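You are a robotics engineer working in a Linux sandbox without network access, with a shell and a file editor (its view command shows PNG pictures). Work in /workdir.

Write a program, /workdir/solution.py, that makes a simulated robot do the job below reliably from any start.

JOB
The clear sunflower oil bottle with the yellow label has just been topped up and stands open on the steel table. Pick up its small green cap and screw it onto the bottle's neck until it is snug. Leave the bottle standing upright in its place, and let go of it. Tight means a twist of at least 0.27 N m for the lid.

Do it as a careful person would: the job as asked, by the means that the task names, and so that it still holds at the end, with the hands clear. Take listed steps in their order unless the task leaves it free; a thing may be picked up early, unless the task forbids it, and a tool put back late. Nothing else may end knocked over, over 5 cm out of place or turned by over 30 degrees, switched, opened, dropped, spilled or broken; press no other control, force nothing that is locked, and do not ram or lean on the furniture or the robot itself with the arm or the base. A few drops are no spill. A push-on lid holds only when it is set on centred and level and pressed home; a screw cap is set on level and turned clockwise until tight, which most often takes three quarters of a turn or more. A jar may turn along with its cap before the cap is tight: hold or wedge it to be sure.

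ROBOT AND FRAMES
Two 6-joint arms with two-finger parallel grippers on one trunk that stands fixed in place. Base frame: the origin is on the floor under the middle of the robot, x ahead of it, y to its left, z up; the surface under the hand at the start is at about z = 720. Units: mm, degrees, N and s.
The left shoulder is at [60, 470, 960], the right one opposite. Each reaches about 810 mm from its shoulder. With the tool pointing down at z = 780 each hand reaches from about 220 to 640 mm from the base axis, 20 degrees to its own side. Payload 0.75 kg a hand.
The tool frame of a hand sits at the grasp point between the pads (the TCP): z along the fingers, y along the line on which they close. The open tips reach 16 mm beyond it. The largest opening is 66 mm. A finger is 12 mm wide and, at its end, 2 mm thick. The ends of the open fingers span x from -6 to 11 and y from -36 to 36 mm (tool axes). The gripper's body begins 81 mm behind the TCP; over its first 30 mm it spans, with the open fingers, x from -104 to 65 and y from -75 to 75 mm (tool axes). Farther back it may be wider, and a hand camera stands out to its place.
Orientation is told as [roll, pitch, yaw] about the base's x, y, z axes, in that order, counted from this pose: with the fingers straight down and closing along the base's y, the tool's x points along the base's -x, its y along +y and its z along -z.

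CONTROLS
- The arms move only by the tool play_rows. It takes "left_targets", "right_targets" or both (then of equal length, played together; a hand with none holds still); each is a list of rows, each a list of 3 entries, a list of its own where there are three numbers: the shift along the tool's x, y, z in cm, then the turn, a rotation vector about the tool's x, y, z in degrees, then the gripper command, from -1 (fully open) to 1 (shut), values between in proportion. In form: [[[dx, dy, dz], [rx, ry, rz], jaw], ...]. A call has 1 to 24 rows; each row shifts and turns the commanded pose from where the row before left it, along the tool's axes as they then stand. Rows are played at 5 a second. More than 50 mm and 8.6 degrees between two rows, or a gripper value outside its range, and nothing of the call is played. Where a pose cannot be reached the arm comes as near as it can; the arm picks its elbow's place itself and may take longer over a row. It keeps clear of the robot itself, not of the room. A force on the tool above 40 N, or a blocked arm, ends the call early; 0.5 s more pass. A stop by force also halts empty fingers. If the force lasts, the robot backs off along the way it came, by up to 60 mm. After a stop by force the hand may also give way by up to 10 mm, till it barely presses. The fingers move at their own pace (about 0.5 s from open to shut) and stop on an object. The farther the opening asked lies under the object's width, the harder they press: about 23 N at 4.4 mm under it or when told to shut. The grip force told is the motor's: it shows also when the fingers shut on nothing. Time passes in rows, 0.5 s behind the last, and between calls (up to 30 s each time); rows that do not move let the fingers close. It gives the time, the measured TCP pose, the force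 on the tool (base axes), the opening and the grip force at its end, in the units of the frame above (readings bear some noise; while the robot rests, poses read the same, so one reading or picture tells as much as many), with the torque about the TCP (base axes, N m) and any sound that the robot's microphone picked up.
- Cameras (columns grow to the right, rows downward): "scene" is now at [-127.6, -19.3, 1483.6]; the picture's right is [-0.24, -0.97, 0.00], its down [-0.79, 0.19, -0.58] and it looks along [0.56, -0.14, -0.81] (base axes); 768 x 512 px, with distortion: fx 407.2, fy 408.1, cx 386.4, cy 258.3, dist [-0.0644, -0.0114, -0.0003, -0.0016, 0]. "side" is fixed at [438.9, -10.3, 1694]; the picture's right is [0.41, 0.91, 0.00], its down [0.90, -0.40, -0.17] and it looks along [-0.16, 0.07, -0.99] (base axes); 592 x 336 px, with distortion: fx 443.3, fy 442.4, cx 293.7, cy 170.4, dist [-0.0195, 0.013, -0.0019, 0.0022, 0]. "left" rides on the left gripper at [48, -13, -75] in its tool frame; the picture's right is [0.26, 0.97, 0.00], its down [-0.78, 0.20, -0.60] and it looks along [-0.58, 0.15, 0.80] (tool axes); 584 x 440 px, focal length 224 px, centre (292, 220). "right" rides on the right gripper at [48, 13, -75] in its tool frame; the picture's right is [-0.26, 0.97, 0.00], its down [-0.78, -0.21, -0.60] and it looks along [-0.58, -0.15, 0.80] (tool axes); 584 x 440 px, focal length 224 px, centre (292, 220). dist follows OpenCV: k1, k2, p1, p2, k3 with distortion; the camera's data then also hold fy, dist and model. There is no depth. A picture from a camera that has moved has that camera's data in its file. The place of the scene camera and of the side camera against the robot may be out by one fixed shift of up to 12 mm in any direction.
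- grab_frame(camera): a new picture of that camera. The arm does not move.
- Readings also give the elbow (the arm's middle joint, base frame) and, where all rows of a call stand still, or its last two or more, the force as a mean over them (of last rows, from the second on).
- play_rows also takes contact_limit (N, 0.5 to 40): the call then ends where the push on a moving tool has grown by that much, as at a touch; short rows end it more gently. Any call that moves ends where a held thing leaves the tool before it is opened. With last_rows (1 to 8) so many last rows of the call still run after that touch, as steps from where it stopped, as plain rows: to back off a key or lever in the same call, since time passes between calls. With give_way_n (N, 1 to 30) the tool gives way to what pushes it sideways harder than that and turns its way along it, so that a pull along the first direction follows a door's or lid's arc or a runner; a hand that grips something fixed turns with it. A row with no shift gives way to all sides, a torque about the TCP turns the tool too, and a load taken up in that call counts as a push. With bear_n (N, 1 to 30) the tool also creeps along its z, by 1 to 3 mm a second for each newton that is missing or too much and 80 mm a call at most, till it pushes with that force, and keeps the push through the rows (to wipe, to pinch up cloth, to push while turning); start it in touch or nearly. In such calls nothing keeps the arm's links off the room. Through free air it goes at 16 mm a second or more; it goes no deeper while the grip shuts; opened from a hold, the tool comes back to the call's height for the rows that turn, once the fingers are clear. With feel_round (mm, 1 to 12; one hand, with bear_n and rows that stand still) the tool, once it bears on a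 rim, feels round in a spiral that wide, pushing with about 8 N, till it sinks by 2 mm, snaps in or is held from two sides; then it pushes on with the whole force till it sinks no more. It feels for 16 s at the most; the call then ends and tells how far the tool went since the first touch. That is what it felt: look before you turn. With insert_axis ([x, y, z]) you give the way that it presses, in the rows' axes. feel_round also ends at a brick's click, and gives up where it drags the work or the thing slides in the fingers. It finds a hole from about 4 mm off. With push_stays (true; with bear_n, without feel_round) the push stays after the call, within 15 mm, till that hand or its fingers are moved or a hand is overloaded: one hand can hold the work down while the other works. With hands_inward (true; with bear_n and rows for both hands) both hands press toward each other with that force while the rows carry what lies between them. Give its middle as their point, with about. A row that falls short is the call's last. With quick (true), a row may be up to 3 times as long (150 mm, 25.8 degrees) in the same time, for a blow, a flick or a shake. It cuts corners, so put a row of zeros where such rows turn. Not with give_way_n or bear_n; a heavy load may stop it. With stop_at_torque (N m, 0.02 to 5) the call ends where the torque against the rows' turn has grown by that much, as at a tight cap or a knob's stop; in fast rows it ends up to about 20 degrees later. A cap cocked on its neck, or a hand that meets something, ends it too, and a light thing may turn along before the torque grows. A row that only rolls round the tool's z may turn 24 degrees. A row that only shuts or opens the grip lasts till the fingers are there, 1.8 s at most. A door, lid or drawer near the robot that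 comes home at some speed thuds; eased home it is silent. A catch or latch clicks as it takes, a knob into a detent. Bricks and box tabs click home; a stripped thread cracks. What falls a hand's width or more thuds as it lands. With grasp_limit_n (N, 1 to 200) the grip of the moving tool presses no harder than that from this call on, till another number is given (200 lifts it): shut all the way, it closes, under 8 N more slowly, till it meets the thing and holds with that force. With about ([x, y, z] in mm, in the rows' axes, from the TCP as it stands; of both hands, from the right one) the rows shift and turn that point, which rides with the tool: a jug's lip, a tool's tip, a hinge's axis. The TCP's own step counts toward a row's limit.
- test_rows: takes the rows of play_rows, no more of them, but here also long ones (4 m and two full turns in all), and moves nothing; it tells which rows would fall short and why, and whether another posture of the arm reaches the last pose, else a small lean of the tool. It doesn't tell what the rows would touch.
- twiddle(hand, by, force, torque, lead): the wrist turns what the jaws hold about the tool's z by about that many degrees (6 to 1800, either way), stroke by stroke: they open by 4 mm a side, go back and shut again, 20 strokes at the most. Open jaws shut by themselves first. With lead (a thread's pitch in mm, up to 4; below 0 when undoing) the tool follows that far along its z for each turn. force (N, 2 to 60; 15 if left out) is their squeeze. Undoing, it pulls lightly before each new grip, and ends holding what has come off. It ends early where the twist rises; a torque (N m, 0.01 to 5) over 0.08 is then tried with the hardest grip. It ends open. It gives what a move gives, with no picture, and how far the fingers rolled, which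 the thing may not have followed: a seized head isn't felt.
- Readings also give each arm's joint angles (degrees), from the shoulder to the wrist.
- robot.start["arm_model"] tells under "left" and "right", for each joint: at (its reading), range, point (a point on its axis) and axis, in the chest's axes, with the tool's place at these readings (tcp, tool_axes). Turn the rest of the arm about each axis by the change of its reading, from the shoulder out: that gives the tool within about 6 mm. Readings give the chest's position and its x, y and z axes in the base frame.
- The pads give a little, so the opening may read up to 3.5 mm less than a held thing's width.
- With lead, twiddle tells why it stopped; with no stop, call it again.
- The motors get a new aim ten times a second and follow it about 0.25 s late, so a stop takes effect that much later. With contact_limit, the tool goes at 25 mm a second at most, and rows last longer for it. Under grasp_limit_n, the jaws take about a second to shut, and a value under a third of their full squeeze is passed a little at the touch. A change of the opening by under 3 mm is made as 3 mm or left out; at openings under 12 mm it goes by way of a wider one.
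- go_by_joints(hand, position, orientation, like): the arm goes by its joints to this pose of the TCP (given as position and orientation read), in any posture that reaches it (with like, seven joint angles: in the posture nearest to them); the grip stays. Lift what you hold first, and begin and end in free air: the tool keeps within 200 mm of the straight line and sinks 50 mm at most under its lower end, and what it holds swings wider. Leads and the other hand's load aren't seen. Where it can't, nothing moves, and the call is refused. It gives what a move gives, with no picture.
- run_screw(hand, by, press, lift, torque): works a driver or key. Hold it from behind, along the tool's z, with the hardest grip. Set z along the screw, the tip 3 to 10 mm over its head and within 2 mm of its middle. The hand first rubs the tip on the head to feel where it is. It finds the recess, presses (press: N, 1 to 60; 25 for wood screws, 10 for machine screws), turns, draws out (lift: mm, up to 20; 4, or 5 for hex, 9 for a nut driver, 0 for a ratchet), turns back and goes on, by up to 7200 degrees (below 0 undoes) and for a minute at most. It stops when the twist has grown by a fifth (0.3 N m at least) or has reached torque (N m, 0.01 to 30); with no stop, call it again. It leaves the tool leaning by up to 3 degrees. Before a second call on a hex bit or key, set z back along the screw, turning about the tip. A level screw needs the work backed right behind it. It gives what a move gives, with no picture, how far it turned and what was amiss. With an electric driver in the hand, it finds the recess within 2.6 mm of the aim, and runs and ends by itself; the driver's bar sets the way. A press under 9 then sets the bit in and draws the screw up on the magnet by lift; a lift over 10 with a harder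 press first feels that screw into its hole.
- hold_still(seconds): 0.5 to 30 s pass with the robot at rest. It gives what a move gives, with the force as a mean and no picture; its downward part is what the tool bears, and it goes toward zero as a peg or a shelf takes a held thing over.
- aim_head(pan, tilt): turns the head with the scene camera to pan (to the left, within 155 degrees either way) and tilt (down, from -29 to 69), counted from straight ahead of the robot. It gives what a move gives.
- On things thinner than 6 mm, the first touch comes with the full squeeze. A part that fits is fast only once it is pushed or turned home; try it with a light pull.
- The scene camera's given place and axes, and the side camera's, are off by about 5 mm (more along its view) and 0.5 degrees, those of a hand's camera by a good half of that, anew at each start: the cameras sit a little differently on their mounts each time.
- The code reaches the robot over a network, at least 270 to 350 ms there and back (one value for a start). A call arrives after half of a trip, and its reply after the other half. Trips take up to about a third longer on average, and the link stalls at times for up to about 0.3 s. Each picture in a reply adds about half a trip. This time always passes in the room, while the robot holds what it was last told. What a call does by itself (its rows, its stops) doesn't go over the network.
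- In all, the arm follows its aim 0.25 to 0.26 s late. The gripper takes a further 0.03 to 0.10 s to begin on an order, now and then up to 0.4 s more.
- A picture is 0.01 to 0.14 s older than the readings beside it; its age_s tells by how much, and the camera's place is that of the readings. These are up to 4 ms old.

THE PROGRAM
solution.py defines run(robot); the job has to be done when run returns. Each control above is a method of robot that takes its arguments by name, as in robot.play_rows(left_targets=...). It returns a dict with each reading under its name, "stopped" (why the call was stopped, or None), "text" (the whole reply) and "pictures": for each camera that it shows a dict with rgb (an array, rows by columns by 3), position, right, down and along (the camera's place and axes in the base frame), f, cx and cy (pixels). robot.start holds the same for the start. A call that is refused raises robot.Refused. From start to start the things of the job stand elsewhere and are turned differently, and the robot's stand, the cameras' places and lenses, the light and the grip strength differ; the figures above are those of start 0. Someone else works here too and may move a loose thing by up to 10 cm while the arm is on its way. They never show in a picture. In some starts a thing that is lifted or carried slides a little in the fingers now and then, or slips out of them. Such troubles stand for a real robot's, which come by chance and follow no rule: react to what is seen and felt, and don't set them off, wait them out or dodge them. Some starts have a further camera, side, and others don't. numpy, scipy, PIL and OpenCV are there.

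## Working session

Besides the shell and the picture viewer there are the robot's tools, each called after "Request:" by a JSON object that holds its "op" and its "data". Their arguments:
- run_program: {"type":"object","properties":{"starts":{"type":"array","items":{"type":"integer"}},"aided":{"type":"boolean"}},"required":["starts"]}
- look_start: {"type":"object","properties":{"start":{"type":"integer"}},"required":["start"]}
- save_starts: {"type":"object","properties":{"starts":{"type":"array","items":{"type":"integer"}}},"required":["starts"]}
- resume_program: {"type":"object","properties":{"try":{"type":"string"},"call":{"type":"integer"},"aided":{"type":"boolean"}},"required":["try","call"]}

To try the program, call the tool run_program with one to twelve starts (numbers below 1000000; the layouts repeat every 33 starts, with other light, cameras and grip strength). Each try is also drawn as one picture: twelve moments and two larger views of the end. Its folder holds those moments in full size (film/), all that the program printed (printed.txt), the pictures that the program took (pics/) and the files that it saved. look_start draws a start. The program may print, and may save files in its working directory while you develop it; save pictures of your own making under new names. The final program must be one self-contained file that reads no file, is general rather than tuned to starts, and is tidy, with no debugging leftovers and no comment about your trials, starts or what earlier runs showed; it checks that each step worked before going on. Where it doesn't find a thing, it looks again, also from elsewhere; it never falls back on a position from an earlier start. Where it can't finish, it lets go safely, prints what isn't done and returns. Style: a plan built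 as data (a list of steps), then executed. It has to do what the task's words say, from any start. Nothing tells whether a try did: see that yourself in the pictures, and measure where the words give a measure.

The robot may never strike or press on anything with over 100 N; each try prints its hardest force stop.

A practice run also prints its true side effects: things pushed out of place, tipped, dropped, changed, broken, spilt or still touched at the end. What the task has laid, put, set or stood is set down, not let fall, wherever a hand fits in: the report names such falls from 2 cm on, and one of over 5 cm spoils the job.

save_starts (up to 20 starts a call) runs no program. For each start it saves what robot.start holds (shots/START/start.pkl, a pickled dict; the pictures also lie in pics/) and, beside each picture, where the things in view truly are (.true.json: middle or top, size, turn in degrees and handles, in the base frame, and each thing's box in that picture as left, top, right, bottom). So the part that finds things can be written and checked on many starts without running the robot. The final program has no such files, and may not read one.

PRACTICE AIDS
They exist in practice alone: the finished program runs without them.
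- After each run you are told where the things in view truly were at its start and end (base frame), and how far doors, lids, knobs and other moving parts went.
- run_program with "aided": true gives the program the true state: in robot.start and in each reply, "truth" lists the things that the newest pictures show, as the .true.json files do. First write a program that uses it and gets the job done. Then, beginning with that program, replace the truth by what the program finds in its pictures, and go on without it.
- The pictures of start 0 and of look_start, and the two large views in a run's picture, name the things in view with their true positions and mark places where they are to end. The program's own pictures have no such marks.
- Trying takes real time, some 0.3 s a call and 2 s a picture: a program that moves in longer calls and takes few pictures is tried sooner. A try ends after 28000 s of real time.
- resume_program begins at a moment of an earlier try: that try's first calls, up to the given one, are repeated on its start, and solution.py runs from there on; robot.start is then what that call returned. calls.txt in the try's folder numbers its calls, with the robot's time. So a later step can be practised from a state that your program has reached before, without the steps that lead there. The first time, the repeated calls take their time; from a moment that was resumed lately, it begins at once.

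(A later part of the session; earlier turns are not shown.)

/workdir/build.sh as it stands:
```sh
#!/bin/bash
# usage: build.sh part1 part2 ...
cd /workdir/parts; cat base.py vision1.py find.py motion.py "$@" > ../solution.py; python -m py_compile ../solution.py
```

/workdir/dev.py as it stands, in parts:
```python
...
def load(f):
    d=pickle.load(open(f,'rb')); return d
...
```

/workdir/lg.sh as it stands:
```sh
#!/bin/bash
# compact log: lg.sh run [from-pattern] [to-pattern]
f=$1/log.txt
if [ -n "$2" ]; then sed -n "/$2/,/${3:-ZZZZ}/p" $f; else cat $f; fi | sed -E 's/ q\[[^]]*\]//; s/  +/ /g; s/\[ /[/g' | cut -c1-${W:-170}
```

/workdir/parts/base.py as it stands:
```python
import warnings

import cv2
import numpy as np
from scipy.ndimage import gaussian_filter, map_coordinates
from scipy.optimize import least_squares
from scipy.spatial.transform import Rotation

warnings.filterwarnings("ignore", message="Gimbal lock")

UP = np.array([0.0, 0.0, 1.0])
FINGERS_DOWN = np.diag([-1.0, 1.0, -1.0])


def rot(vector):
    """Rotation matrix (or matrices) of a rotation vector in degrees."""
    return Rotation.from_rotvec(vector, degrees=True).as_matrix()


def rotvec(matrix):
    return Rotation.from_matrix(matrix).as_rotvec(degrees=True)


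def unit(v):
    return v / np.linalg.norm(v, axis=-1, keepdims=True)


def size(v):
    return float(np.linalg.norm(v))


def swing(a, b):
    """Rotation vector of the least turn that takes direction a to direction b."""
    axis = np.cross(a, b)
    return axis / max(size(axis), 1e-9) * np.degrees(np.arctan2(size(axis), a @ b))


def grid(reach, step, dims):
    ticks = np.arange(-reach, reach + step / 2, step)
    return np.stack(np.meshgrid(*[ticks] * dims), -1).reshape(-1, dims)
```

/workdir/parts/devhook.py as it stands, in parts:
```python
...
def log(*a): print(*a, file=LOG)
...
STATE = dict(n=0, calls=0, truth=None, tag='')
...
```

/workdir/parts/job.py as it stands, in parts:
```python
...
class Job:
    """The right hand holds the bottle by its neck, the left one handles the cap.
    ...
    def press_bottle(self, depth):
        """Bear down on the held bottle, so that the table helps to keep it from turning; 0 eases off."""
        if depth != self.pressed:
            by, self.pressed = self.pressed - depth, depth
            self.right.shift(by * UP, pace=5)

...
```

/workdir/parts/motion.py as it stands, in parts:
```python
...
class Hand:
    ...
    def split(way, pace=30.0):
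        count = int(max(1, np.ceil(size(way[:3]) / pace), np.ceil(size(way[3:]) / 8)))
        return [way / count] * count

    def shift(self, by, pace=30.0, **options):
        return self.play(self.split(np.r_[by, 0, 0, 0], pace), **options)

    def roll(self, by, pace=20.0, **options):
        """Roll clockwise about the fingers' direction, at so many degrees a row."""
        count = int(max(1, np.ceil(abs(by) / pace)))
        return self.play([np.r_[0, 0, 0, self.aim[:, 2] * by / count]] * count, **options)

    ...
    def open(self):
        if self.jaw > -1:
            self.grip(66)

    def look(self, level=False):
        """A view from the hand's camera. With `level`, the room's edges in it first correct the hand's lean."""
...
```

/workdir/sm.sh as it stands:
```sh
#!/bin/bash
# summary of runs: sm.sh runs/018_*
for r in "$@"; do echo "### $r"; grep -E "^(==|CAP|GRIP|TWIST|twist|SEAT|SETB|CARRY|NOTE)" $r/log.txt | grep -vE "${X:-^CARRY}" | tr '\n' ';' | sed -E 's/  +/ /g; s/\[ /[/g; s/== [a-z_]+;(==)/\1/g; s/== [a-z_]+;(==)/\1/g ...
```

Request:
{"op": "run_program", "data": {"starts": [15,16,17,18,20,22,23,24,25,26,27,28], "aided": true}}

```text
start 15: the program ran to its end; ended at 241 s after 156 calls; force stops 0; side effects: none; picture: runs/021_start15/film.png
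truly, at the start (base frame, mm): lid middle [460.0, 80.0, 729.0], turned -90.0 degrees; sunflower oil bottle middle [498.0, -129.0, 856.0], turned -43.0 degrees
truly, at the end (base frame, mm): lid middle [497.0, -135.0, 987.0], turned -134.0 degrees; sunflower oil bottle middle [497.0, -135.0, 856.0], turned -55.0 degrees; kitchen scale tare button middle [614.0, -55.0, 739.0], slid to -0.0 (shut 0.0, open 2.0)
truly, parts that move: kitchen scale tare button slides from 0 (shut) to 2 (open) mm: -0 at the start, -0 to -0 on the way, -0 at the end; right table drawer slides from 0 (shut) to 380 (open) mm: 0 at the start, 0 to 0 on the way, 0 at the end; middle table drawer slides from 0 (shut) to 380 (open) mm: 0 at the start, 0 to 0 on the way, 0 at the end; press plate turns from 0 (shut) to 112 (open) degrees: -0 at the start, -0 to -0 on the way, -0 at the end
stand the bottle between the hands: the bottle has slid in the fingers
Done: the cap took 0.67 N m.

start 16: the program ran to its end; ended at 230 s after 139 calls; force stops 0; side effects: none; picture: runs/021_start16/film.png
truly, at the start (base frame, mm): lid middle [460.0, 80.0, 729.0], turned -90.0 degrees; sunflower oil bottle middle [368.0, -82.0, 856.0], turned -109.0 degrees
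truly, at the end (base frame, mm): lid middle [379.0, -76.0, 987.0], turned -118.0 degrees; sunflower oil bottle middle [379.0, -76.0, 856.0], turned -107.0 degrees
truly, parts that move: kitchen scale tare button slides from 0 (shut) to 2 (open) mm: -0 at the start, -0 to -0 on the way, -0 at the end; right table drawer slides from 0 (shut) to 380 (open) mm: 0 at the start, 0 to 0 on the way, 0 at the end; middle table drawer slides from 0 (shut) to 380 (open) mm: 0 at the start, 0 to 0 on the way, 0 at the end; press plate turns from 0 (shut) to 112 (open) degrees: -0 at the start, -0 to -0 on the way, -0 at the end
Done: the cap took 0.65 N m.

start 17: the program ran to its end; ended at 321 s after 176 calls; force stops 0; side effects: none; picture: runs/021_start17/film.png
truly, at the start (base frame, mm): lid middle [510.0, 30.0, 729.0], turned -90.0 degrees; sunflower oil bottle middle [397.0, -222.0, 856.0], turned -106.0 degrees
truly, at the end (base frame, mm): lid middle [400.0, -221.0, 988.0], turned -124.0 degrees; sunflower oil bottle middle [400.0, -221.0, 856.0], turned -119.0 degrees
truly, parts that move: right table drawer slides from 0 (shut) to 380 (open) mm: 0 at the start, 0 to 0 on the way, 0 at the end; kitchen scale tare button slides from 0 (shut) to 2 (open) mm: -0 at the start, -0 to -0 on the way, -0 at the end; middle table drawer slides from 0 (shut) to 380 (open) mm: 0 at the start, 0 to 0 on the way, 0 at the end; press plate turns from 0 (shut) to 112 (open) degrees: -0 at the start, -0 to -0 on the way, -0 at the end
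Done: the cap took 0.39 N m.

start 18: the program ran to its end; ended at 250 s after 140 calls; force stops 0; side effects: none; picture: runs/021_start18/film.png
truly, at the start (base frame, mm): lid middle [460.0, 130.0, 729.0], turned -90.0 degrees; sunflower oil bottle middle [401.0, 5.0, 856.0], turned -21.0 degrees
truly, at the end (base frame, mm): lid middle [411.0, 16.0, 988.0], turned -95.0 degrees; sunflower oil bottle middle [411.0, 16.0, 856.0], turned -10.0 degrees
truly, parts that move: kitchen scale tare button slides from 0 (shut) to 2 (open) mm: -0 at the start, -0 to -0 on the way, -0 at the end; right table drawer slides from 0 (shut) to 380 (open) mm: 0 at the start, 0 to 0 on the way, 0 at the end; middle table drawer slides from 0 (shut) to 380 (open) mm: 0 at the start, 0 to 0 on the way, 0 at the end; press plate turns from 0 (shut) to 112 (open) degrees: -0 at the start, -0 to -0 on the way, -0 at the end
Done: the cap took 0.62 N m.

start 20: the program ran to its end; ended at 198 s after 117 calls; force stops 0; side effects: none; picture: runs/021_start20/film.png
truly, at the start (base frame, mm): lid middle [510.0, 130.0, 729.0], turned -90.0 degrees; sunflower oil bottle middle [425.0, -91.0, 856.0], turned -132.0 degrees
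truly, at the end (base frame, mm): lid middle [430.0, -86.0, 988.0], turned -117.0 degrees; sunflower oil bottle middle [430.0, -86.0, 856.0], turned -141.0 degrees
truly, parts that move: right table drawer slides from 0 (shut) to 380 (open) mm: 0 at the start, 0 to 0 on the way, 0 at the end; kitchen scale tare button slides from 0 (shut) to 2 (open) mm: -0 at the start, -0 to -0 on the way, -0 at the end; middle table drawer slides from 0 (shut) to 380 (open) mm: 0 at the start, 0 to 0 on the way, 0 at the end; press plate turns from 0 (shut) to 112 (open) degrees: -0 at the start, -0 to -0 on the way, -0 at the end
Done: the cap took 0.60 N m.

start 22: the program ran to its end; ended at 244 s after 140 calls; force stops 0; side effects: none; picture: runs/021_start22/film.png
truly, at the start (base frame, mm): lid middle [460.0, 80.0, 729.0], turned -90.0 degrees; sunflower oil bottle middle [364.0, -50.0, 856.0], turned 81.0 degrees
truly, at the end (base frame, mm): lid middle [370.0, -48.0, 988.0], turned -121.0 degrees; sunflower oil bottle middle [370.0, -48.0, 856.0], turned 78.0 degrees
truly, parts that move: kitchen scale tare button slides from 0 (shut) to 2 (open) mm: -0 at the start, -0 to -0 on the way, -0 at the end; right table drawer slides from 0 (shut) to 380 (open) mm: 0 at the start, 0 to 0 on the way, 0 at the end; middle table drawer slides from 0 (shut) to 380 (open) mm: 0 at the start, 0 to 0 on the way, 0 at the end; press plate turns from 0 (shut) to 112 (open) degrees: -0 at the start, -0 to -0 on the way, -0 at the end
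Done: the cap took 0.74 N m.

start 23: the program ran to its end; ended at 217 s after 137 calls; force stops 0; side effects: none; picture: runs/021_start23/film.png
truly, at the start (base frame, mm): lid middle [460.0, 80.0, 729.0], turned -90.0 degrees; sunflower oil bottle middle [335.0, -120.0, 856.0], turned 139.0 degrees
truly, at the end (base frame, mm): lid middle [345.0, -119.0, 988.0], turned -105.0 degrees; sunflower oil bottle middle [345.0, -119.0, 856.0], turned 136.0 degrees
truly, parts that move: right table drawer slides from 0 (shut) to 380 (open) mm: 0 at the start, 0 to 0 on the way, 0 at the end; kitchen scale tare button slides from 0 (shut) to 2 (open) mm: -0 at the start, -0 to -0 on the way, -0 at the end; middle table drawer slides from 0 (shut) to 380 (open) mm: 0 at the start, 0 to 0 on the way, 0 at the end; press plate turns from 0 (shut) to 112 (open) degrees: -0 at the start, -0 to -0 on the way, -0 at the end
Done: the cap took 0.60 N m.

start 24: the program ran to its end; ended at 258 s after 154 calls; force stops 0; side effects: none; picture: runs/021_start24/film.png
truly, at the start (base frame, mm): lid middle [510.0, 80.0, 729.0], turned -90.0 degrees; sunflower oil bottle middle [494.0, -79.0, 856.0], turned -63.0 degrees
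truly, at the end (base frame, mm): lid middle [493.0, -73.0, 987.0], turned -120.0 degrees; sunflower oil bottle middle [493.0, -73.0, 856.0], turned -65.0 degrees; kitchen scale tare button middle [664.0, -55.0, 739.0], slid to -0.0 (shut 0.0, open 2.0)
truly, parts that move: kitchen scale tare button slides from 0 (shut) to 2 (open) mm: -0 at the start, -0 to -0 on the way, -0 at the end; right table drawer slides from 0 (shut) to 380 (open) mm: 0 at the start, 0 to 0 on the way, 0 at the end; middle table drawer slides from 0 (shut) to 380 (open) mm: 0 at the start, 0 to 0 on the way, 0 at the end; press plate turns from 0 (shut) to 112 (open) degrees: -0 at the start, -0 to -0 on the way, -0 at the end
Done: the cap took 0.61 N m.

start 25: the program ran to its end; ended at 277 s after 152 calls; force stops 0; side effects: none; picture: runs/021_start25/film.png
truly, at the start (base frame, mm): lid middle [460.0, 30.0, 729.0], turned -90.0 degrees; sunflower oil bottle middle [325.0, -124.0, 856.0], turned -63.0 degrees
truly, at the end (base frame, mm): lid middle [328.0, -119.0, 988.0], turned -94.0 degrees; sunflower oil bottle middle [328.0, -119.0, 856.0], turned -72.0 degrees
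truly, parts that move: right table drawer slides from 0 (shut) to 380 (open) mm: 0 at the start, 0 to 0 on the way, 0 at the end; kitchen scale tare button slides from 0 (shut) to 2 (open) mm: -0 at the start, -0 to -0 on the way, -0 at the end; middle table drawer slides from 0 (shut) to 380 (open) mm: 0 at the start, 0 to 0 on the way, 0 at the end; press plate turns from 0 (shut) to 112 (open) degrees: -0 at the start, -0 to -0 on the way, -0 at the end
Done: the cap took 0.43 N m.

start 26: the program ran to its end; ended at 251 s after 140 calls; force stops 0; side effects: none; picture: runs/021_start26/film.png
truly, at the start (base frame, mm): lid middle [510.0, 80.0, 729.0], turned -90.0 degrees; sunflower oil bottle middle [371.0, -3.0, 856.0], turned -155.0 degrees
truly, at the end (base frame, mm): lid middle [380.0, 6.0, 988.0], turned -112.0 degrees; sunflower oil bottle middle [380.0, 6.0, 856.0], turned -159.0 degrees
truly, parts that move: right table drawer slides from 0 (shut) to 380 (open) mm: 0 at the start, 0 to 0 on the way, 0 at the end; middle table drawer slides from 0 (shut) to 380 (open) mm: 0 at the start, 0 to 0 on the way, 0 at the end; press plate turns from 0 (shut) to 112 (open) degrees: -0 at the start, -0 to -0 on the way, -0 at the end; kitchen scale tare button slides from 0 (shut) to 2 (open) mm: -0 at the start, -0 to -0 on the way, -0 at the end
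Done: the cap took 0.60 N m.

start 27: the program ran to its end; ended at 271 s after 156 calls; force stops 0; side effects: none; picture: runs/021_start27/film.png
truly, at the start (base frame, mm): lid middle [460.0, 80.0, 729.0], turned -90.0 degrees; sunflower oil bottle middle [465.0, -146.0, 856.0], turned 89.0 degrees
truly, at the end (base frame, mm): lid middle [473.0, -146.0, 988.0], turned -131.0 degrees; sunflower oil bottle middle [473.0, -146.0, 856.0], turned 94.0 degrees
truly, parts that move: kitchen scale tare button slides from 0 (shut) to 2 (open) mm: -0 at the start, -0 to -0 on the way, -0 at the end; right table drawer slides from 0 (shut) to 380 (open) mm: 0 at the start, 0 to 0 on the way, 0 at the end; middle table drawer slides from 0 (shut) to 380 (open) mm: 0 at the start, 0 to 0 on the way, 0 at the end; press plate turns from 0 (shut) to 112 (open) degrees: -0 at the start, -0 to -0 on the way, -0 at the end
Done: the cap took 0.60 N m.

start 28: the program ran to its end; ended at 242 s after 141 calls; force stops 0; side effects: none; picture: runs/021_start28/film.png
truly, at the start (base frame, mm): lid middle [510.0, 30.0, 729.0], turned -90.0 degrees; sunflower oil bottle middle [398.0, -86.0, 856.0], turned -58.0 degrees
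truly, at the end (base frame, mm): lid middle [405.0, -86.0, 988.0], turned -132.0 degrees; sunflower oil bottle middle [405.0, -86.0, 856.0], turned -73.0 degrees
truly, parts that move: kitchen scale tare button slides from 0 (shut) to 2 (open) mm: -0 at the start, -0 to -0 on the way, -0 at the end; right table drawer slides from 0 (shut) to 380 (open) mm: 0 at the start, 0 to 0 on the way, 0 at the end; middle table drawer slides from 0 (shut) to 380 (open) mm: 0 at the start, 0 to 0 on the way, 0 at the end; press plate turns from 0 (shut) to 112 (open) degrees: -0 at the start, -0 to -0 on the way, -0 at the end
Done: the cap took 0.57 N m.
```

```bash
cd /workdir && python stats.py runs/021_* && ./sm.sh runs/021_start17 runs/021_start25 runs/021_start15 | cut -c1-1800; grep -h SEAT runs/021_*/log.txt | sed -E 's/array//g; s/  +/ /g'; for r in runs/021_*; do echo -n "$(grep -c '^CAP' $r/log.txt) "; done
```

```text
021_start15 grip 33.0 turned 269.0 slip -6.0 tw 0.67 12 lidmoved 0 botmoved 1 home 6 yaw -12 maxtilt 4 ['the bottle has slid in the fingers']
021_start16 grip 24.8 turned 285.0 slip -3.0 tw 0.65 11 lidmoved 0 botmoved 1 home 13 yaw 2 maxtilt 3 []
021_start17 grip 29.7 turned 258.0 slip -11.0 tw 0.39 7 lidmoved 0 botmoved 1 home 3 yaw -13 maxtilt 3 []
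021_start18 grip 32.2 turned 265.0 slip 2.0 tw 0.62 5 lidmoved 0 botmoved 1 home 15 yaw 11 maxtilt 3 []
021_start20 grip 32.7 turned 267.0 slip -4.0 tw 0.6 8 lidmoved 0 botmoved 1 home 7 yaw -9 maxtilt 1 []
021_start22 grip 32.8 turned 284.0 slip -3.0 tw 0.74 11 lidmoved 0 botmoved 1 home 6 yaw -3 maxtilt 2 []
021_start23 grip 22.0 turned 269.0 slip -6.0 tw 0.6 11 lidmoved 0 botmoved 1 home 10 yaw -3 maxtilt 2 []
021_start24 grip 33.0 turned 270.0 slip -1.0 tw 0.61 9 lidmoved 0 botmoved 1 home 7 yaw -2 maxtilt 3 []
021_start25 grip 29.3 turned 260.0 slip -7.0 tw 0.43 6 lidmoved 0 botmoved 1 home 6 yaw -9 maxtilt 2 []
021_start26 grip 33.6 turned 280.0 slip -3.0 tw 0.6 9 lidmoved 0 botmoved 0 home 13 yaw -3 maxtilt 3 []
021_start27 grip 33.1 turned 284.0 slip 3.0 tw 0.6 7 lidmoved 0 botmoved 1 home 8 yaw 5 maxtilt 2 []
021_start28 grip 28.2 turned 277.0 slip -12.0 tw 0.57 12 lidmoved 0 botmoved 1 home 7 yaw -15 maxtilt 2 []
### runs/021_start17
== bring_bottle
== set_cap_on;CAP off [-11.8 11.4 39.3] turn [0. 0. -0.] ;CAP off [1.2 0.3 35.5] turn [0.7 -0.1] ;CAP off [0.4 -1.3 36. ] turn [0.5 -0.2] ;CAP off [-0.9 1.4 36.8] turn [-0.5 0.6] ;CAP off [-0.9 0.3 25.4] turn [0.8 1.] ;CAP off [-0. -0.2 36.8] turn [-0.2 -0.7] ;CAP off [-0.8 -1.8 27.6] turn [0.3 -0.3] ;CAP off [-0.5 1. 35.5] turn [0.2 -0.6] ;CAP off [-0.5 -0.4 20.4] turn [0.1 -0.3] ;CAP off [-0.1 -0.4 16.1] turn [0.6 -0.4] 
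== screw_cap;GRIP off [-2.7 1.3 19.5 1.8];GRIP off [-1.5 -0.4 0.6 0.7];TWIST 0.08 at -3;TWIST -0.45 at 96 -0.06 at 96 0.38 at 97 0.39 at 99 0.38 at 101 0.35 at 103 0.31 at 105 0.31 at 107
== check_seat;SEAT (([1.6, 3.2, 13.6]), ([-0.5, -0.7,]))
== withdraw_right;
### runs/021_start25
== bring_bottle
== set_cap_on;CAP off [-21.8 5.1 42.9] turn [0. 0. -0.] ;CAP off [-0.2 1.1 36.3] turn [-0.8 6.2] ;CAP off [-0.4 1.8 34.4] turn [2.6 -0.] ;CAP off [-0.6 -0.5 35.7] turn [-0.5 -0.8] ;CAP off [-0.1 0.7 36.9] turn [-1.1 0.1] ;CAP off [-0.2 0.5 27.5] turn [0.9 -1.1] ;CAP off [0.6 -0.5 35.8] turn [1.8 -1.3] ;CAP off [-0.7 -0.5 35. ] turn [0.9 -0.6] ;CAP off [-1.5 -0.9 22.4] turn [-0.8 1.1] ;CAP off [-0.7 -1. 16.5] turn [0.9 -0.6] 
== screw_cap;GRIP off [-1.7 -2.9 7.1 3.5];GRIP off [-0.2 -0.6 -2.8 0.4];GRIP off [0.4 1.3 1.4 0.1];TWIST 0.03 at -2;TWIST -0.46 at 97 0.07 at 97 0.43 at 97 0.41 at 99 0.37 at 101 0.29 at 104 0.32 at 106
== check_seat;SEAT (([0.9, 3.1, 13.3]), ([0.9, -0.1,]))
== withdraw_right;
### runs/021_start15
== bring_bottle;SETBACK the bottle has slid in the fingers
== set_cap_on;CAP off [32.8 -24.5 46.1] turn [-0. -0. 0.] ;CAP off [-3.7 -1.1 36.7] turn [3.5 -1.5] ;CAP off [0.3 -0.2 37.7] turn [-0.4 1.2] ;CAP off [-0.4 1.2 36.2] turn [-0.2 -0.1] ;CAP off [0.1 1.9 20.6] turn [-0.1 -1.] ;CAP off [0.9 2.1 14.8] turn [0. -1.5] 
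== screw_cap;GRIP off [-0.2 -1.7 4.7 1.4];GRIP off [0.9 -0.4 0.7 0.1];TWIST 0.05 at -3;TWIST -0.39 at 96 0.04 at 96 0.40 at 97 0.45 at 99 0.46 at 101 0.52 at 102 0.52 at 105 0.55 at 106 0.56 at 108 0.58 at 110 0.56 at 112 0.57 at 114 0.67 at 116
== check_seat;SEAT (([-0.4, 2.6, 12.3]), ([0.2, -0.1,]))
== withdraw_right;
SEAT (([-0.4, 2.6, 12.3]), ([ 0.2, -0.1, 0. ]))
SEAT (([-1.8, 0.9, 13.9]), ([ 0.4, -0.6, 0. ]))
SEAT (([ 1.6, 3.2, 13.6]), ([-0.5, -0.7, 0. ]))
SEAT (([-1.5, 1.3, 13.5]), ([ 0.1, -0.2, 0. ]))
SEAT (([-0.5, 1.8, 13.1]), ([ 0., -0., 0.]))
SEAT (([-0.8, 1. , 13.3]), ([-0.1, 0.1, 0. ]))
SEAT (([-0. , 2.6, 13.1]), ([ 0.1, -0.1, 0. ]))
SEAT (([-1.4, 1.5, 13.4]), ([-0.1, -0.3, 0. ]))
SEAT (([ 0.9, 3.1, 13.3]), ([ 0.9, -0.1, 0. ]))
SEAT (([-0.2, 1.9, 12.8]), ([-0.2, -0.3, 0. ]))
SEAT (([-0.6, 1.7, 12.5]), ([ 0.2, -0.2, 0. ]))
SEAT (([-0.2, 2.2, 13.4]), ([-0.7, -0. , 0. ]))
6 5 10 7 5 4 4 5 10 5 8 7 
```

```bash
cd /workdir && for s in 17 25 18 23; do echo "#### $s"; W=200 ./lg.sh runs/021_start$s "== bring_cap" "== set_cap" | head -0; grep -E " r p" runs/021_start$s/log.txt | sed -E 's/ q\[[^]]*\]//; s/  +/ /g' > /tmp/r.txt; W=200 ./lg.sh runs/021_start$s "== screw_cap" "== let_go" | grep -vE "^(GRIP|twist|TWIST)" | (head -1 >/dev/null; cat) | grep -E "right=|left=1 |stop_at" | head -12; done; grep -B3 "== bring_cap" runs/021_start17/log.txt | sed -E 's/ q\[[^]]*\]//; s/  +/ /g' | cut -c1-200
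```

```text
#### 17
#### 25
#### 18
#### 23
 #60 t102.2 pr right=11 r p[340.7 79.6 964.3] F[0.9 2. 5.7] T[-0.26 0.32 0.05] gap 65.8/0.2 
 #61 s23_right_bring_bottle.pkl [('lid', [397.0, 289.0, 837.0], -92.0, 2), ('sun', [357.0, 72.0, 856.0], -82.0, 0)]
 #62 t105.0 pr right=3 r p[339.6 79.4 963.1] F[ 1. -3.1 5. ] T[-0.34 0.24 0.23] gap 33.3/29.7 
== bring_cap
```

```bash
cd /workdir && for s in 17 25 18 23; do echo "#### $s"; sed -n '/== bring_cap/,/== let_go/p' runs/021_start$s/log.txt | sed -E 's/ q\[[^]]*\]//; s/  +/ /g' > /tmp/a.txt; grep -B1 "== bring_cap" runs/021_start$s/log.txt | head -1| sed -E 's/ q\[[^]]*\]//; s/  +/ /g'| cut -c1-150; sed -n '/== screw_cap/,$p' /tmp/a.txt | grep -E "right=|left=1 |stop_at" | cut -c1-150 | head -10; done
```

```text
#### 17
 #62 t105.0 pr right=3 r p[339.6 79.4 963.1] F[ 1. -3.1 5. ] T[-0.34 0.24 0.23] gap 33.3/29.7 
 #102 t200.2 pr right=3 r p[338.9 79.9 963. ] F[-2.2 -9.2 13.7] T[-0.37 0.22 0.15] gap 33.3/29.6 
 #104 t203.0 pr left=1 l p[ 356.4 74. 1032. ] F[-15.8 16.5 -7.2] T[-0.24 -0.21 0.08] gap 65.8/0.0 
 #114 t224.3 pr left=1 l p[ 354.4 70.3 1005.1] F[ 11.6 -14.3 18.4] T[ 0.42 0.6 -0.08] gap 35.6/29.6 
 #115 t231.4 pr left=23 stop_at_torque=0.15 l p[ 353.7 73.3 1003.5] F[-5.1 6.5 3.5] T[ 0.46 -0.17 0.06] gap 35.6/30.1 
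 #116 t235.5 pr left=22 stop_at_torque=0.15 l p[ 356.9 72.9 1002.4] F[ 3.6 -2.8 2.3] T[-0.34 -0.13 -0.43] gap 35.6/30.4 stopped in row 16 (left hand):
 #117 t236.5 pr left=1 l p[ 357. 72.9 1002.4] F[ 0.3 -1.2 0.7] T[-0.28 0.04 -0.05] gap 35.6/30.2 
 #118 t237.6 pr left=1 l p[ 357. 72.9 1002.4] F[ 1.8 -1.5 -0.1] T[-0.33 0.07 0.39] gap 35.6/29.5 
 #119 t238.6 pr left=1 l p[ 357.2 73.1 1002.4] F[-14.7 15.8 -11.3] T[-0.64 -0.37 0.44] gap 35.3/30.0 
 #120 t239.7 pr left=1 l p[ 357.3 73.4 1002.4] F[ 6.4 -7. 4. ] T[0.17 0.05 0.37] gap 35.3/30.1 
 #121 t240.8 pr left=1 l p[ 358. 73.4 1002.7] F[ 8.7 -10.3 8.2] T[0.28 0.11 0.33] gap 35.6/29.7 
#### 25
 #55 t96.2 pr right=3 r p[303.4 55.1 967.8] F[2.8 2.4 4.5] T[-0.22 0.13 0.15] gap 33.0/29.1 
 #85 t162.1 pr right=3 r p[302.1 55.3 967.8] F[-1.7 -7.8 13.8] T[-0.4 0.19 0.14] gap 33.0/29.3 
 #87 t165.0 pr left=1 l p[ 329. 52.7 1030.6] F[-12.5 16.6 -7.9] T[-0.26 -0.17 0.05] gap 66.0/0.2 
 #97 t184.7 pr left=1 l p[ 330.6 51.1 1007.4] F[ 10.6 -11.8 16.4] T[ 0.54 -0.02 -0.03] gap 35.4/29.0 
 #98 t191.8 pr left=23 stop_at_torque=0.15 l p[ 330.3 52.1 1005.9] F[-0.9 1.5 6.3] T[-0.27 0.28 0.05] gap 35.4/28.8 
 #99 t196.0 pr left=22 stop_at_torque=0.15 l p[ 330.8 52.7 1004.6] F[ 4.6 -4.7 3.1] T[-0.13 0.12 -0.45] gap 35.4/28.8 stopped in row 16 (left hand): t
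 #100 t197.1 pr left=1 l p[ 330.7 52.8 1004.7] F[-0.7 0.1 1.2] T[ 0.29 -0.04 0.05] gap 35.4/28.9 
 #101 t198.1 pr left=1 l p[ 330.9 52.7 1004.5] F[ 11.1 -18.5 12.8] T[0.63 0.47 0.38] gap 35.4/29.2 
 #102 t199.2 pr left=1 l p[ 331. 52.8 1004.5] F[ 10.2 -13.6 10.7] T[0.35 0.32 0.38] gap 35.4/28.9 
 #103 t200.3 pr left=1 l p[ 331.6 53.1 1004.5] F[ 5. -8.4 6.4] T[0.1 0.19 0.36] gap 35.4/28.9 
 #104 t201.4 pr left=1 l p[ 332. 53.5 1004.5] F[ 4.2 -5.9 4.2] T[0.08 0.21 0.28] gap 35.4/28.6 
#### 18
 #53 t93.6 pr right=3 r p[325.7 68.9 963.3] F[1.3 2.1 5.6] T[-0.26 0.36 0.16] gap 32.6/32.2 
 #73 t135.2 pr right=3 r p[325.3 69.3 963.1] F[-1.8 -6.9 13.6] T[-0.24 0.25 0.01] gap 32.6/31.9 
 #75 t138.3 pr left=1 l p[ 322.7 77.7 1025.2] F[-11.3 18.7 -8.1] T[-0.23 -0.27 0.03] gap 65.9/0.1 
 #76 t139.4 pr left=1 l p[ 323.2 76.2 1022.1] F[-9.7 12.7 -3.6] T[0.3 0.06 0.01] gap 65.9/0.0 
 #83 t154.1 pr left=1 l p[ 327.1 78. 1002.3] F[ 5.3 -5.6 15. ] T[ 0.48 0.49 -0.01] gap 35.5/32.4 
 #84 t161.6 pr left=23 stop_at_torque=0.15 l p[ 326.9 79.8 1000.7] F[ 2.5 -0.8 8.6] T[0.15 0.04 0.06] gap 35.5/32.0 
 #85 t165.7 pr left=22 stop_at_torque=0.15 l p[327.8 79.3 999.6] F[-5.8 10.2 -7.7] T[-0.54 -0.54 -0.3 ] gap 35.5/31.8 stopped in row 16 (left hand): t
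 #86 t166.8 pr left=1 l p[327.8 79.3 999.6] F[-4.9 5. -4.6] T[-0.25 -0.36 0.24] gap 35.5/32.3 
 #87 t167.9 pr left=1 l p[328.1 79.1 999.6] F[ 6.8 -10.8 8. ] T[0.17 0.28 0.5 ] gap 35.5/31.9 
 #88 t168.9 pr left=1 l p[328.1 79.1 999.6] F[ 7.7 -13. 8.8] T[0.27 0.32 0.55] gap 35.5/32.2 
 #89 t170.0 pr left=1 l p[328.2 79.1 999.6] F[-0.9 -2.1 0.1] T[-0.02 -0.23 0.55] gap 35.5/32.2 
#### 23
 #53 t84.2 pr right=3 r p[299.8 47. 967.1] F[2. 1.2 5.1] T[-0.22 0.21 0.24] gap 32.0/22.1 
 #66 t108.9 pr right=3 r p[299.3 46.7 967.1] F[-1. -9.7 14.7] T[-0.35 0.2 0.12] gap 32.0/22.6 
 #68 t111.5 pr left=1 l p[ 302.3 47.6 1026.3] F[-10.6 18.4 -8.8] T[-0.2 -0.27 -0.01] gap 65.5/0.1 
 #69 t112.5 pr left=1 l p[ 302.5 47.4 1024.8] F[-6.8 13.1 -2.4] T[ 0.22 0.21 -0.04] gap 65.5/0.1 
 #76 t125.7 pr left=1 l p[ 304.8 46.5 1005.1] F[ 7.7 -12.9 17. ] T[ 0.54 0.4 -0.01] gap 34.9/22.2 
 #77 t131.9 pr left=23 stop_at_torque=0.15 l p[ 305.7 48.3 1003.3] F[-2.9 8.2 3. ] T[-0.49 -0.19 0.08] gap 34.9/21.8 
 #78 t136.0 pr left=22 stop_at_torque=0.15 l p[ 306.1 48.4 1002.1] F[ -8.4 16. -11.2] T[-0.73 -0.41 -0.44] gap 34.9/22.1 stopped in row 16 (left hand)
 #79 t137.1 pr left=1 l p[ 306.3 48.3 1002.2] F[-2.1 3. -3.7] T[-0.34 -0.22 0.12] gap 34.9/22.2 
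 #80 t138.1 pr left=1 l p[ 306.4 48.3 1002.2] F[-3.7 6. -4.1] T[-0.27 0.04 0.4 ] gap 34.9/21.9 
 #81 t139.1 pr left=1 l p[ 306.5 48.3 1002.2] F[-0.9 0.6 0.6] T[-0.01 0.18 0.48] gap 34.9/22.1 
 #82 t140.1 pr left=1 l p[ 306.6 48.4 1002.2] F[-8.8 12.1 -7.9] T[-0.43 -0.4 0.53] gap 34.9/21.7 
```

```bash
cd /workdir && cat > parts/exp12.py <<'EOF'

_tighten = Job.tighten
def tighten(self):
    ok = _tighten(self)
    if not ok: return ok
    hand = self.left
    self.right.look()
    for lp, rp in ((6, 15), (5, 15), (0, 27)):
        hand.roll(-2)
        hand.shift(-lp * UP, pace=2)
        self.press_bottle(rp)
        log('NOTE left', lp, 'right', rp, 'pulls %.1f %.1f' % (hand.pull, self.right.pull))
        for _ in range(5):
            hand.roll(2)
            log('twist %.2f at %.0f' % (hand.twist, hand.roll_angle))
        self.right.look()
        t = {x['name'][:3]: x['yaw'] for x in STATE['truth']}
        log('NOTE rel', (t['lid'] - t['sun']) % 360, 'bottle', t['sun'])
    return ok
Job.tighten = tighten
EOF
./build.sh devhook.py job.py exp12.py && echo ok
```

```text
ok
```

Request:
{"op": "run_program", "data": {"starts": [17,25,28], "aided": true}}

```text
start 17: the program crashed; ended at 210 s after 122 calls; force stops 0; side effects: oil was pushed out of place; oil is still touched; picture: runs/022_start17/film.png
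truly, at the start (base frame, mm): lid middle [510.0, 30.0, 729.0], turned -90.0 degrees; sunflower oil bottle middle [397.0, -222.0, 856.0], turned -106.0 degrees
truly, at the end (base frame, mm): lid middle [366.0, 81.0, 987.0], turned -113.0 degrees; sunflower oil bottle middle [366.0, 81.0, 856.0], turned -98.0 degrees; kitchen scale tare button middle [664.0, -105.0, 739.0], slid to -0.0 (shut 0.0, open 2.0); middle table drawer middle [475.0, 265.0, 592.0], slid to 0.0 (shut 0.0, open 380.0)
truly, parts that move: right table drawer slides from 0 (shut) to 380 (open) mm: 0 at the start, 0 to 0 on the way, 0 at the end; kitchen scale tare button slides from 0 (shut) to 2 (open) mm: -0 at the start, -0 to -0 on the way, -0 at the end; middle table drawer slides from 0 (shut) to 380 (open) mm: 0 at the start, 0 to 0 on the way, 0 at the end; press plate turns from 0 (shut) to 112 (open) degrees: -0 at the start, -0 to -0 on the way, -0 at the end
stand the bottle between the hands: the bottle has slid in the fingers
Traceback (most recent call last):
  File "solution.py", line 1046, in run
    action(job)
    ~~~~~~^^^^^
  File "solution.py", line 964, in screw_cap
    if (stopped or hand.twist > 0.18) and self.tighten():
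                                          ~~~~~~~~~~~~^^
  File "solution.py", line 1073, in tighten
    t = {x['name'][:3]: x['yaw'] for x in STATE['truth']}
                        ~^^^^^^^
KeyError: 'yaw'

start 25: the program crashed; ended at 185 s after 106 calls; force stops 0; side effects: oil was pushed out of place; oil is still touched; picture: runs/022_start25/film.png
truly, at the start (base frame, mm): lid middle [460.0, 30.0, 729.0], turned -90.0 degrees; sunflower oil bottle middle [325.0, -124.0, 856.0], turned -63.0 degrees
truly, at the end (base frame, mm): lid middle [329.0, 47.0, 987.0], turned -105.0 degrees; sunflower oil bottle middle [329.0, 47.0, 856.0], turned -73.0 degrees; middle table drawer middle [425.0, 265.0, 592.0], slid to 0.0 (shut 0.0, open 380.0)
truly, parts that move: right table drawer slides from 0 (shut) to 380 (open) mm: 0 at the start, 0 to 0 on the way, 0 at the end; kitchen scale tare button slides from 0 (shut) to 2 (open) mm: -0 at the start, -0 to -0 on the way, -0 at the end; middle table drawer slides from 0 (shut) to 380 (open) mm: 0 at the start, 0 to 0 on the way, 0 at the end; press plate turns from 0 (shut) to 112 (open) degrees: -0 at the start, -0 to -0 on the way, -0 at the end
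Traceback (most recent call last):
  File "solution.py", line 1046, in run
    action(job)
    ~~~~~~^^^^^
  File "solution.py", line 964, in screw_cap
    if (stopped or hand.twist > 0.18) and self.tighten():
                                          ~~~~~~~~~~~~^^
  File "solution.py", line 1073, in tighten
    t = {x['name'][:3]: x['yaw'] for x in STATE['truth']}
                        ~^^^^^^^
KeyError: 'yaw'

start 28: the program crashed; ended at 183 s after 108 calls; force stops 0; side effects: oil was pushed out of place; oil is still touched; picture: runs/022_start28/film.png
truly, at the start (base frame, mm): lid middle [510.0, 30.0, 729.0], turned -90.0 degrees; sunflower oil bottle middle [398.0, -86.0, 856.0], turned -58.0 degrees
truly, at the end (base frame, mm): lid middle [350.0, 94.0, 988.0], turned -111.0 degrees; sunflower oil bottle middle [350.0, 94.0, 856.0], turned -60.0 degrees; middle table drawer middle [475.0, 265.0, 592.0], slid to 0.0 (shut 0.0, open 380.0); kitchen scale tare button middle [664.0, -105.0, 739.0], slid to -0.0 (shut 0.0, open 2.0)
truly, parts that move: kitchen scale tare button slides from 0 (shut) to 2 (open) mm: -0 at the start, -0 to -0 on the way, -0 at the end; right table drawer slides from 0 (shut) to 380 (open) mm: 0 at the start, 0 to 0 on the way, 0 at the end; middle table drawer slides from 0 (shut) to 380 (open) mm: 0 at the start, 0 to 0 on the way, 0 at the end; press plate turns from 0 (shut) to 112 (open) degrees: -0 at the start, -0 to -0 on the way, -0 at the end
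stand the bottle between the hands: the bottle has slid in the fingers
Traceback (most recent call last):
  File "solution.py", line 1046, in run
    action(job)
    ~~~~~~^^^^^
  File "solution.py", line 964, in screw_cap
    if (stopped or hand.twist > 0.18) and self.tighten():
                                          ~~~~~~~~~~~~^^
  File "solution.py", line 1073, in tighten
    t = {x['name'][:3]: x['yaw'] for x in STATE['truth']}
                        ~^^^^^^^
KeyError: 'yaw'
```

```bash
cd /workdir && sed -i "s/for x in STATE\['truth'\]}/for x in STATE['truth'] if 'yaw' in x}/" parts/exp12.py && ./build.sh devhook.py job.py exp12.py && X='^(CAP|GRIP)' ./sm.sh runs/022_* | cut -c1-900
```

```text
### runs/022_start17
== bring_bottle;CARRY in_hand [10.6 -0.5 6.9] lift 10.4 True;CARRY in_hand [10.3 -0.6 6.9] lift 19.0 True;CARRY in_hand [9.8 -0.6 7.9] lift 7.5 True;CARRY in_hand [9.3 -0.8 7.5] lift 10.7 True;CARRY in_hand [10.2 -1.3 8. ] lift 9.0 True;CARRY in_hand [10. -0.8 7.8] lift 7.9 True;CARRY in_hand [3. -1.3 9. ] lift 2.1 True;CARRY in_hand [-1.8 -1.4 9.7] lift 1.7 True;SETBACK the bottle has slid in the fingers
== bring_bottle;CARRY in_hand [11.2 0.4 5.6] lift 0.1 True;CARRY in_hand [11.4 0.3 5.7] lift 0.8 True;CARRY in_hand [10.6 0.1 5.7] lift 24.9 True;CARRY in_hand [10.7 -0.2 5.8] lift 11.1 True
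== screw_cap;TWIST 0.05 at -3;TWIST -0.48 at 96 -0.09 at 96 0.27 at 97 0.25 at 99 0.25 at 101 0.33 at 103 0.46 at 104 0.51 at 106 0.49 at 108 0.53 at 110 0.61 at 112;NOTE left 6 right 15 pulls -13.5 -0.1 0.49 at 112 0.59 at 114 0.60 at 116 0.59 at 118 0.74 at 120;
### runs/022_start25
== bring_bottle;CARRY in_hand [11. 0.7 4.3] lift 6.8 True;CARRY in_hand [9.9 0.4 4.7] lift 17.1 True;CARRY in_hand [10.4 -0.2 4.6] lift 9.1 True;CARRY in_hand [10.2 0.2 5.1] lift 8.3 True;CARRY in_hand [11. 0.2 4.3] lift 8.7 True;CARRY in_hand [10.6 0.7 4.1] lift 8.3 True
== screw_cap;TWIST 0.05 at -2;TWIST -0.41 at 97 0.06 at 97 0.24 at 98 0.23 at 100 0.36 at 102 0.42 at 104 0.43 at 106 0.45 at 108 0.46 at 110 0.55 at 112 0.59 at 113 0.59 at 116 0.53 at 117 0.56 at 119 0.60 at 121;NOTE left 6 right 15 pulls -14.6 -1.6 0.56 at 121 0.65 at 123 0.72 at 125 0.63 at 127 0.60 at 129;
### runs/022_start28
== bring_bottle;CARRY in_hand [10.7 -0.7 4.4] lift 0.1 True;CARRY in_hand [-12.2 -1. 7.2] lift -2.4 True;SETBACK the bottle has slid in the fingers
== bring_bottle;CARRY in_hand [11.4 -0.7 8.9] lift -0.1 True;CARRY in_hand [12.2 -0.5 7.2] lift 20.0 True;CARRY in_hand [11.9 -0.7 7.7] lift 9.5 True;CARRY in_hand [12.2 -0.5 8. ] lift 10.2 True;CARRY in_hand [12. -0.9 8.2] lift 8.3 True;CARRY in_hand [11.7 -1.8 8.8] lift 10.3 True
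== screw_cap;TWIST 0.04 at -3;TWIST -0.38 at 107 0.09 at 108 0.40 at 108 0.47 at 110 0.46 at 112 0.46 at 114 0.42 at 116 0.45 at 118;NOTE left 6 right 15 pulls -15.4 1.2 0.38 at 119 0.43 at 120 0.45 at 122 0.31 at 125 0.33 at 127;
```

Request:
{"op": "run_program", "data": {"starts": [17,25,28], "aided": true}}

```text
start 17: the program ran to its end; ended at 269 s after 173 calls; force stops 0; side effects: none; picture: runs/023_start17/film.png
truly, at the start (base frame, mm): lid middle [510.0, 30.0, 729.0], turned -90.0 degrees; sunflower oil bottle middle [397.0, -222.0, 856.0], turned -106.0 degrees
truly, at the end (base frame, mm): lid middle [402.0, -223.0, 987.0], turned -138.0 degrees; sunflower oil bottle middle [402.0, -223.0, 856.0], turned -120.0 degrees
truly, parts that move: right table drawer slides from 0 (shut) to 380 (open) mm: 0 at the start, 0 to 0 on the way, 0 at the end; kitchen scale tare button slides from 0 (shut) to 2 (open) mm: -0 at the start, -0 to -0 on the way, -0 at the end; middle table drawer slides from 0 (shut) to 380 (open) mm: 0 at the start, 0 to 0 on the way, 0 at the end; press plate turns from 0 (shut) to 112 (open) degrees: -0 at the start, -0 to -0 on the way, -0 at the end
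Done: the cap took 0.45 N m.

start 25: the program ran to its end; ended at 270 s after 162 calls; force stops 0; side effects: none; picture: runs/023_start25/film.png
truly, at the start (base frame, mm): lid middle [460.0, 30.0, 729.0], turned -90.0 degrees; sunflower oil bottle middle [325.0, -124.0, 856.0], turned -63.0 degrees
truly, at the end (base frame, mm): lid middle [332.0, -122.0, 987.0], turned -108.0 degrees; sunflower oil bottle middle [332.0, -122.0, 856.0], turned -74.0 degrees
truly, parts that move: right table drawer slides from 0 (shut) to 380 (open) mm: 0 at the start, 0 to 0 on the way, 0 at the end; kitchen scale tare button slides from 0 (shut) to 2 (open) mm: -0 at the start, -0 to -0 on the way, -0 at the end; middle table drawer slides from 0 (shut) to 380 (open) mm: 0 at the start, 0 to 0 on the way, 0 at the end; press plate turns from 0 (shut) to 112 (open) degrees: -0 at the start, -0 to -0 on the way, -0 at the end
Done: the cap took 0.39 N m.

start 28: the program ran to its end; ended at 262 s after 165 calls; force stops 0; side effects: none; picture: runs/023_start28/film.png
truly, at the start (base frame, mm): lid middle [510.0, 30.0, 729.0], turned -90.0 degrees; sunflower oil bottle middle [398.0, -86.0, 856.0], turned -58.0 degrees
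truly, at the end (base frame, mm): lid middle [404.0, -79.0, 987.0], turned -128.0 degrees; sunflower oil bottle middle [404.0, -79.0, 856.0], turned -71.0 degrees
truly, parts that move: kitchen scale tare button slides from 0 (shut) to 2 (open) mm: -0 at the start, -0 to -0 on the way, -0 at the end; right table drawer slides from 0 (shut) to 380 (open) mm: 0 at the start, 0 to 0 on the way, 0 at the end; middle table drawer slides from 0 (shut) to 380 (open) mm: 0 at the start, 0 to 0 on the way, 0 at the end; press plate turns from 0 (shut) to 112 (open) degrees: -0 at the start, -0 to -0 on the way, -0 at the end
Done: the cap took 0.61 N m.
```

```bash
cd /workdir && X='^(CAP|GRIP|CARRY)' ./sm.sh runs/023_* | cut -c1-1100; for s in 17 25 28; do grep -E "pkl" runs/023_start$s/log.txt | grep -E "screw_cap" | tail -5 | python -c "
import sys,re
for l in sys.stdin:
    t={x[0]:x for x in eval(re.search(r'(\[\(.*\])',l)[1])}
    if len(t)==2: print((t['lid'][2]-t['sun'][2])%360, t['sun'][2],end=' | ')
print()"; done
```

```text
### runs/023_start17
== bring_bottle
== screw_cap;TWIST 0.08 at -3;TWIST -0.48 at 96 -0.11 at 96 0.34 at 96 0.45 at 98 0.38 at 100 0.33 at 103 0.36 at 105 0.32 at 107;NOTE left 6 right 15 pulls -16.3 0.5 0.26 at 107 0.36 at 108 0.41 at 110 0.42 at 112 0.52 at 114;NOTE rel 351.0 bottle -97.0;NOTE left 5 right 15 pulls -16.0 0.7 0.46 at 114 0.57 at 116 0.58 at 118 0.56 at 120 0.57 at 122;NOTE rel 344.0 bottle -97.0;NOTE left 0 right 27 pulls -15.9 -8.2 0.56 at 122 0.59 at 124 0.74 at 125 0.77 at 127 0.80 at 129;NOTE rel 341.0 bottle -100.0
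== check_seat;SEAT (([5.3, 3.2, 13.4]), ([0.5, 0.1,]))
== withdraw_right;
### runs/023_start25
== bring_bottle
== screw_cap;TWIST 0.07 at -2;TWIST -0.46 at 97 0.09 at 97 0.39 at 98 0.32 at 100 0.28 at 102 0.24 at 104 0.32 at 106;NOTE left 6 right 15 pulls -14.4 -1.5 0.23 at 106 0.41 at 108 0.47 at 110 0.54 at 111 0.54 at 113;NOTE rel 334.0 bottle -64.0;NOTE left 5 right 15 pulls -7.5 -0.7 0.54 at 114 0.58 at 115 0.59 at 117 0.60 at 119 0.60 at 121;NOTE rel 327.0 bottle -65.0;NOTE left 0 right 27 pulls -10.6 -9.3 0.56 at 122 0.75 at 123 0.79 at 125 0.72 at 127 0.75 at 128;NOTE rel 326.0 bottle -70.0
== check_seat;SEAT (([3.3, 3.1, 13.4]), ([0.6, -0.3,]))
== withdraw_right;
### runs/023_start28
== bring_bottle
== screw_cap;TWIST 0.09 at -2;TWIST -0.31 at 95 0.24 at 95 0.48 at 96 0.51 at 98 0.55 at 99 0.57 at 101 0.61 at 103;NOTE left 6 right 15 pulls -15.2 0.2 0.52 at 104 0.54 at 106 0.65 at 108 0.57 at 110 0.64 at 111;NOTE rel 302.0 bottle -41.0;NOTE left 5 right 15 pulls -18.5 -0.0 0.56 at 112 0.72 at 113 0.71 at 115 0.41 at 118 0.42 at 120;NOTE rel 302.0 bottle -49.0;NOTE left 0 right 27 pulls -0.5 -9.7 0.35 at 120 0.46 at 122 0.34 at 124 0.40 at 126 0.43 at 128;NOTE rel 303.0 bottle -57.0
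== check_seat;SEAT (([-0.8, -0.5, 12.2]), ([0.6, 0. ,]))
== withdraw_right;
252.0 -83.0 | 354.0 -93.0 | 351.0 -97.0 | 344.0 -97.0 | 341.0 -100.0 | 
237.0 -53.0 | 339.0 -63.0 | 334.0 -64.0 | 327.0 -65.0 | 326.0 -70.0 | 
213.0 -40.0 | 306.0 -38.0 | 302.0 -41.0 | 302.0 -49.0 | 303.0 -57.0 | 
```

```bash
cd /workdir && python - <<'EOF'
import pickle,glob,numpy as np
for run in ['023_start17','023_start25','021_start18']:
    print(run)
    for f in sorted(glob.glob('runs/%s/s*_*.pkl'%run),key=lambda f:int(f.split('/s')[-1].split('_')[0])):
        if any(k in f for k in('set_cap','screw','check_seat')):
            r=pickle.load(open(f,'rb'))['read']; print(' ',f.split('/')[-1][:22],r['time_s'],r['right_position'],r['right_force'])
EOF
```

```text
023_start17
  s24_right_set_cap_on.p 108.5 [339.8, 78.8, 963.7] [0.3, -1.9, 5.2]
  s25_right_set_cap_on.p 112.5 [339.7, 78.9, 963.7] [2.0, -1.9, 5.3]
  s26_right_set_cap_on.p 116.2 [339.7, 78.9, 963.7] [0.9, -1.7, 3.8]
  s27_right_set_cap_on.p 119.2 [339.4, 79.0, 963.7] [-0.3, -1.4, 4.6]
  s28_left_screw_cap.pkl 130.4 [339.7, 79.6, 963.8] [-1.6, -5.0, 11.7]
  s29_left_screw_cap.pkl 140.4 [340.0, 79.8, 963.7] [-1.4, -3.2, 10.4]
  s30_right_screw_cap.pk 161.8 [341.2, 79.2, 964.3] [-0.8, -1.4, 0.4]
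  s31_right_screw_cap.pk 170.2 [341.3, 79.2, 964.5] [-0.9, 0.8, 0.2]
  s32_right_screw_cap.pk 178.7 [341.0, 79.6, 964.4] [-0.9, 0.2, -0.3]
  s33_right_screw_cap.pk 188.4 [341.8, 79.2, 964.3] [-2.3, -4.2, 8.0]
  s34_right_check_seat.p 199.9 [341.8, 79.7, 964.1] [-0.6, -2.4, 6.9]
023_start25
  s22_right_set_cap_on.p 105.8 [302.4, 57.3, 967.3] [0.3, 0.5, 3.5]
  s23_right_set_cap_on.p 109.7 [302.4, 57.3, 967.3] [0.8, -0.1, 3.6]
  s24_right_set_cap_on.p 120.2 [302.4, 57.3, 967.3] [0.3, 0.7, 3.1]
  s25_right_set_cap_on.p 124.2 [302.3, 57.3, 967.3] [0.2, -0.1, 3.4]
  s26_right_set_cap_on.p 127.3 [302.3, 57.3, 967.4] [0.3, -0.3, 3.1]
  s27_left_screw_cap.pkl 139.2 [302.0, 57.4, 967.2] [-0.6, -5.7, 12.9]
  s28_left_screw_cap.pkl 146.5 [302.0, 57.6, 967.3] [-0.6, -5.0, 12.7]
  s29_right_screw_cap.pk 167.6 [302.6, 57.2, 968.0] [-1.1, -1.4, 0.7]
  s30_right_screw_cap.pk 176.5 [302.5, 57.3, 968.1] [-0.8, -1.5, 0.7]
  s31_right_screw_cap.pk 185.4 [302.3, 57.4, 968.2] [-1.3, -1.8, 1.9]
  s32_right_screw_cap.pk 195.2 [302.2, 57.3, 968.2] [-2.0, -5.9, 8.2]
  s33_right_check_seat.p 207.1 [302.2, 57.7, 968.2] [-1.2, -3.3, 7.3]
021_start18
  s20_right_set_cap_on.p 105.9 [325.6, 68.8, 963.3] [0.1, -2.1, 3.5]
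  s21_right_set_cap_on.p 109.9 [325.6, 68.9, 963.3] [0.2, -0.5, 3.9]
  s22_right_set_cap_on.p 113.9 [325.7, 69.0, 963.3] [1.0, -0.3, 3.5]
  s23_right_set_cap_on.p 117.7 [325.8, 68.9, 963.2] [1.4, 0.0, 3.8]
  s24_right_set_cap_on.p 125.0 [325.7, 69.0, 963.3] [0.0, -0.2, 2.8]
  s25_right_set_cap_on.p 128.8 [325.7, 69.0, 963.3] [0.7, -0.5, 3.4]
  s26_right_set_cap_on.p 131.7 [325.9, 68.8, 963.3] [0.7, -1.0, 4.1]
  s27_left_screw_cap.pkl 143.0 [326.0, 69.4, 962.9] [0.0, -5.3, 12.8]
  s28_left_screw_cap.pkl 150.1 [325.9, 69.6, 963.4] [-0.7, -3.8, 12.6]
  s29_right_check_seat.p 181.8 [324.6, 70.6, 963.5] [-0.4, 0.5, 0.5]
```

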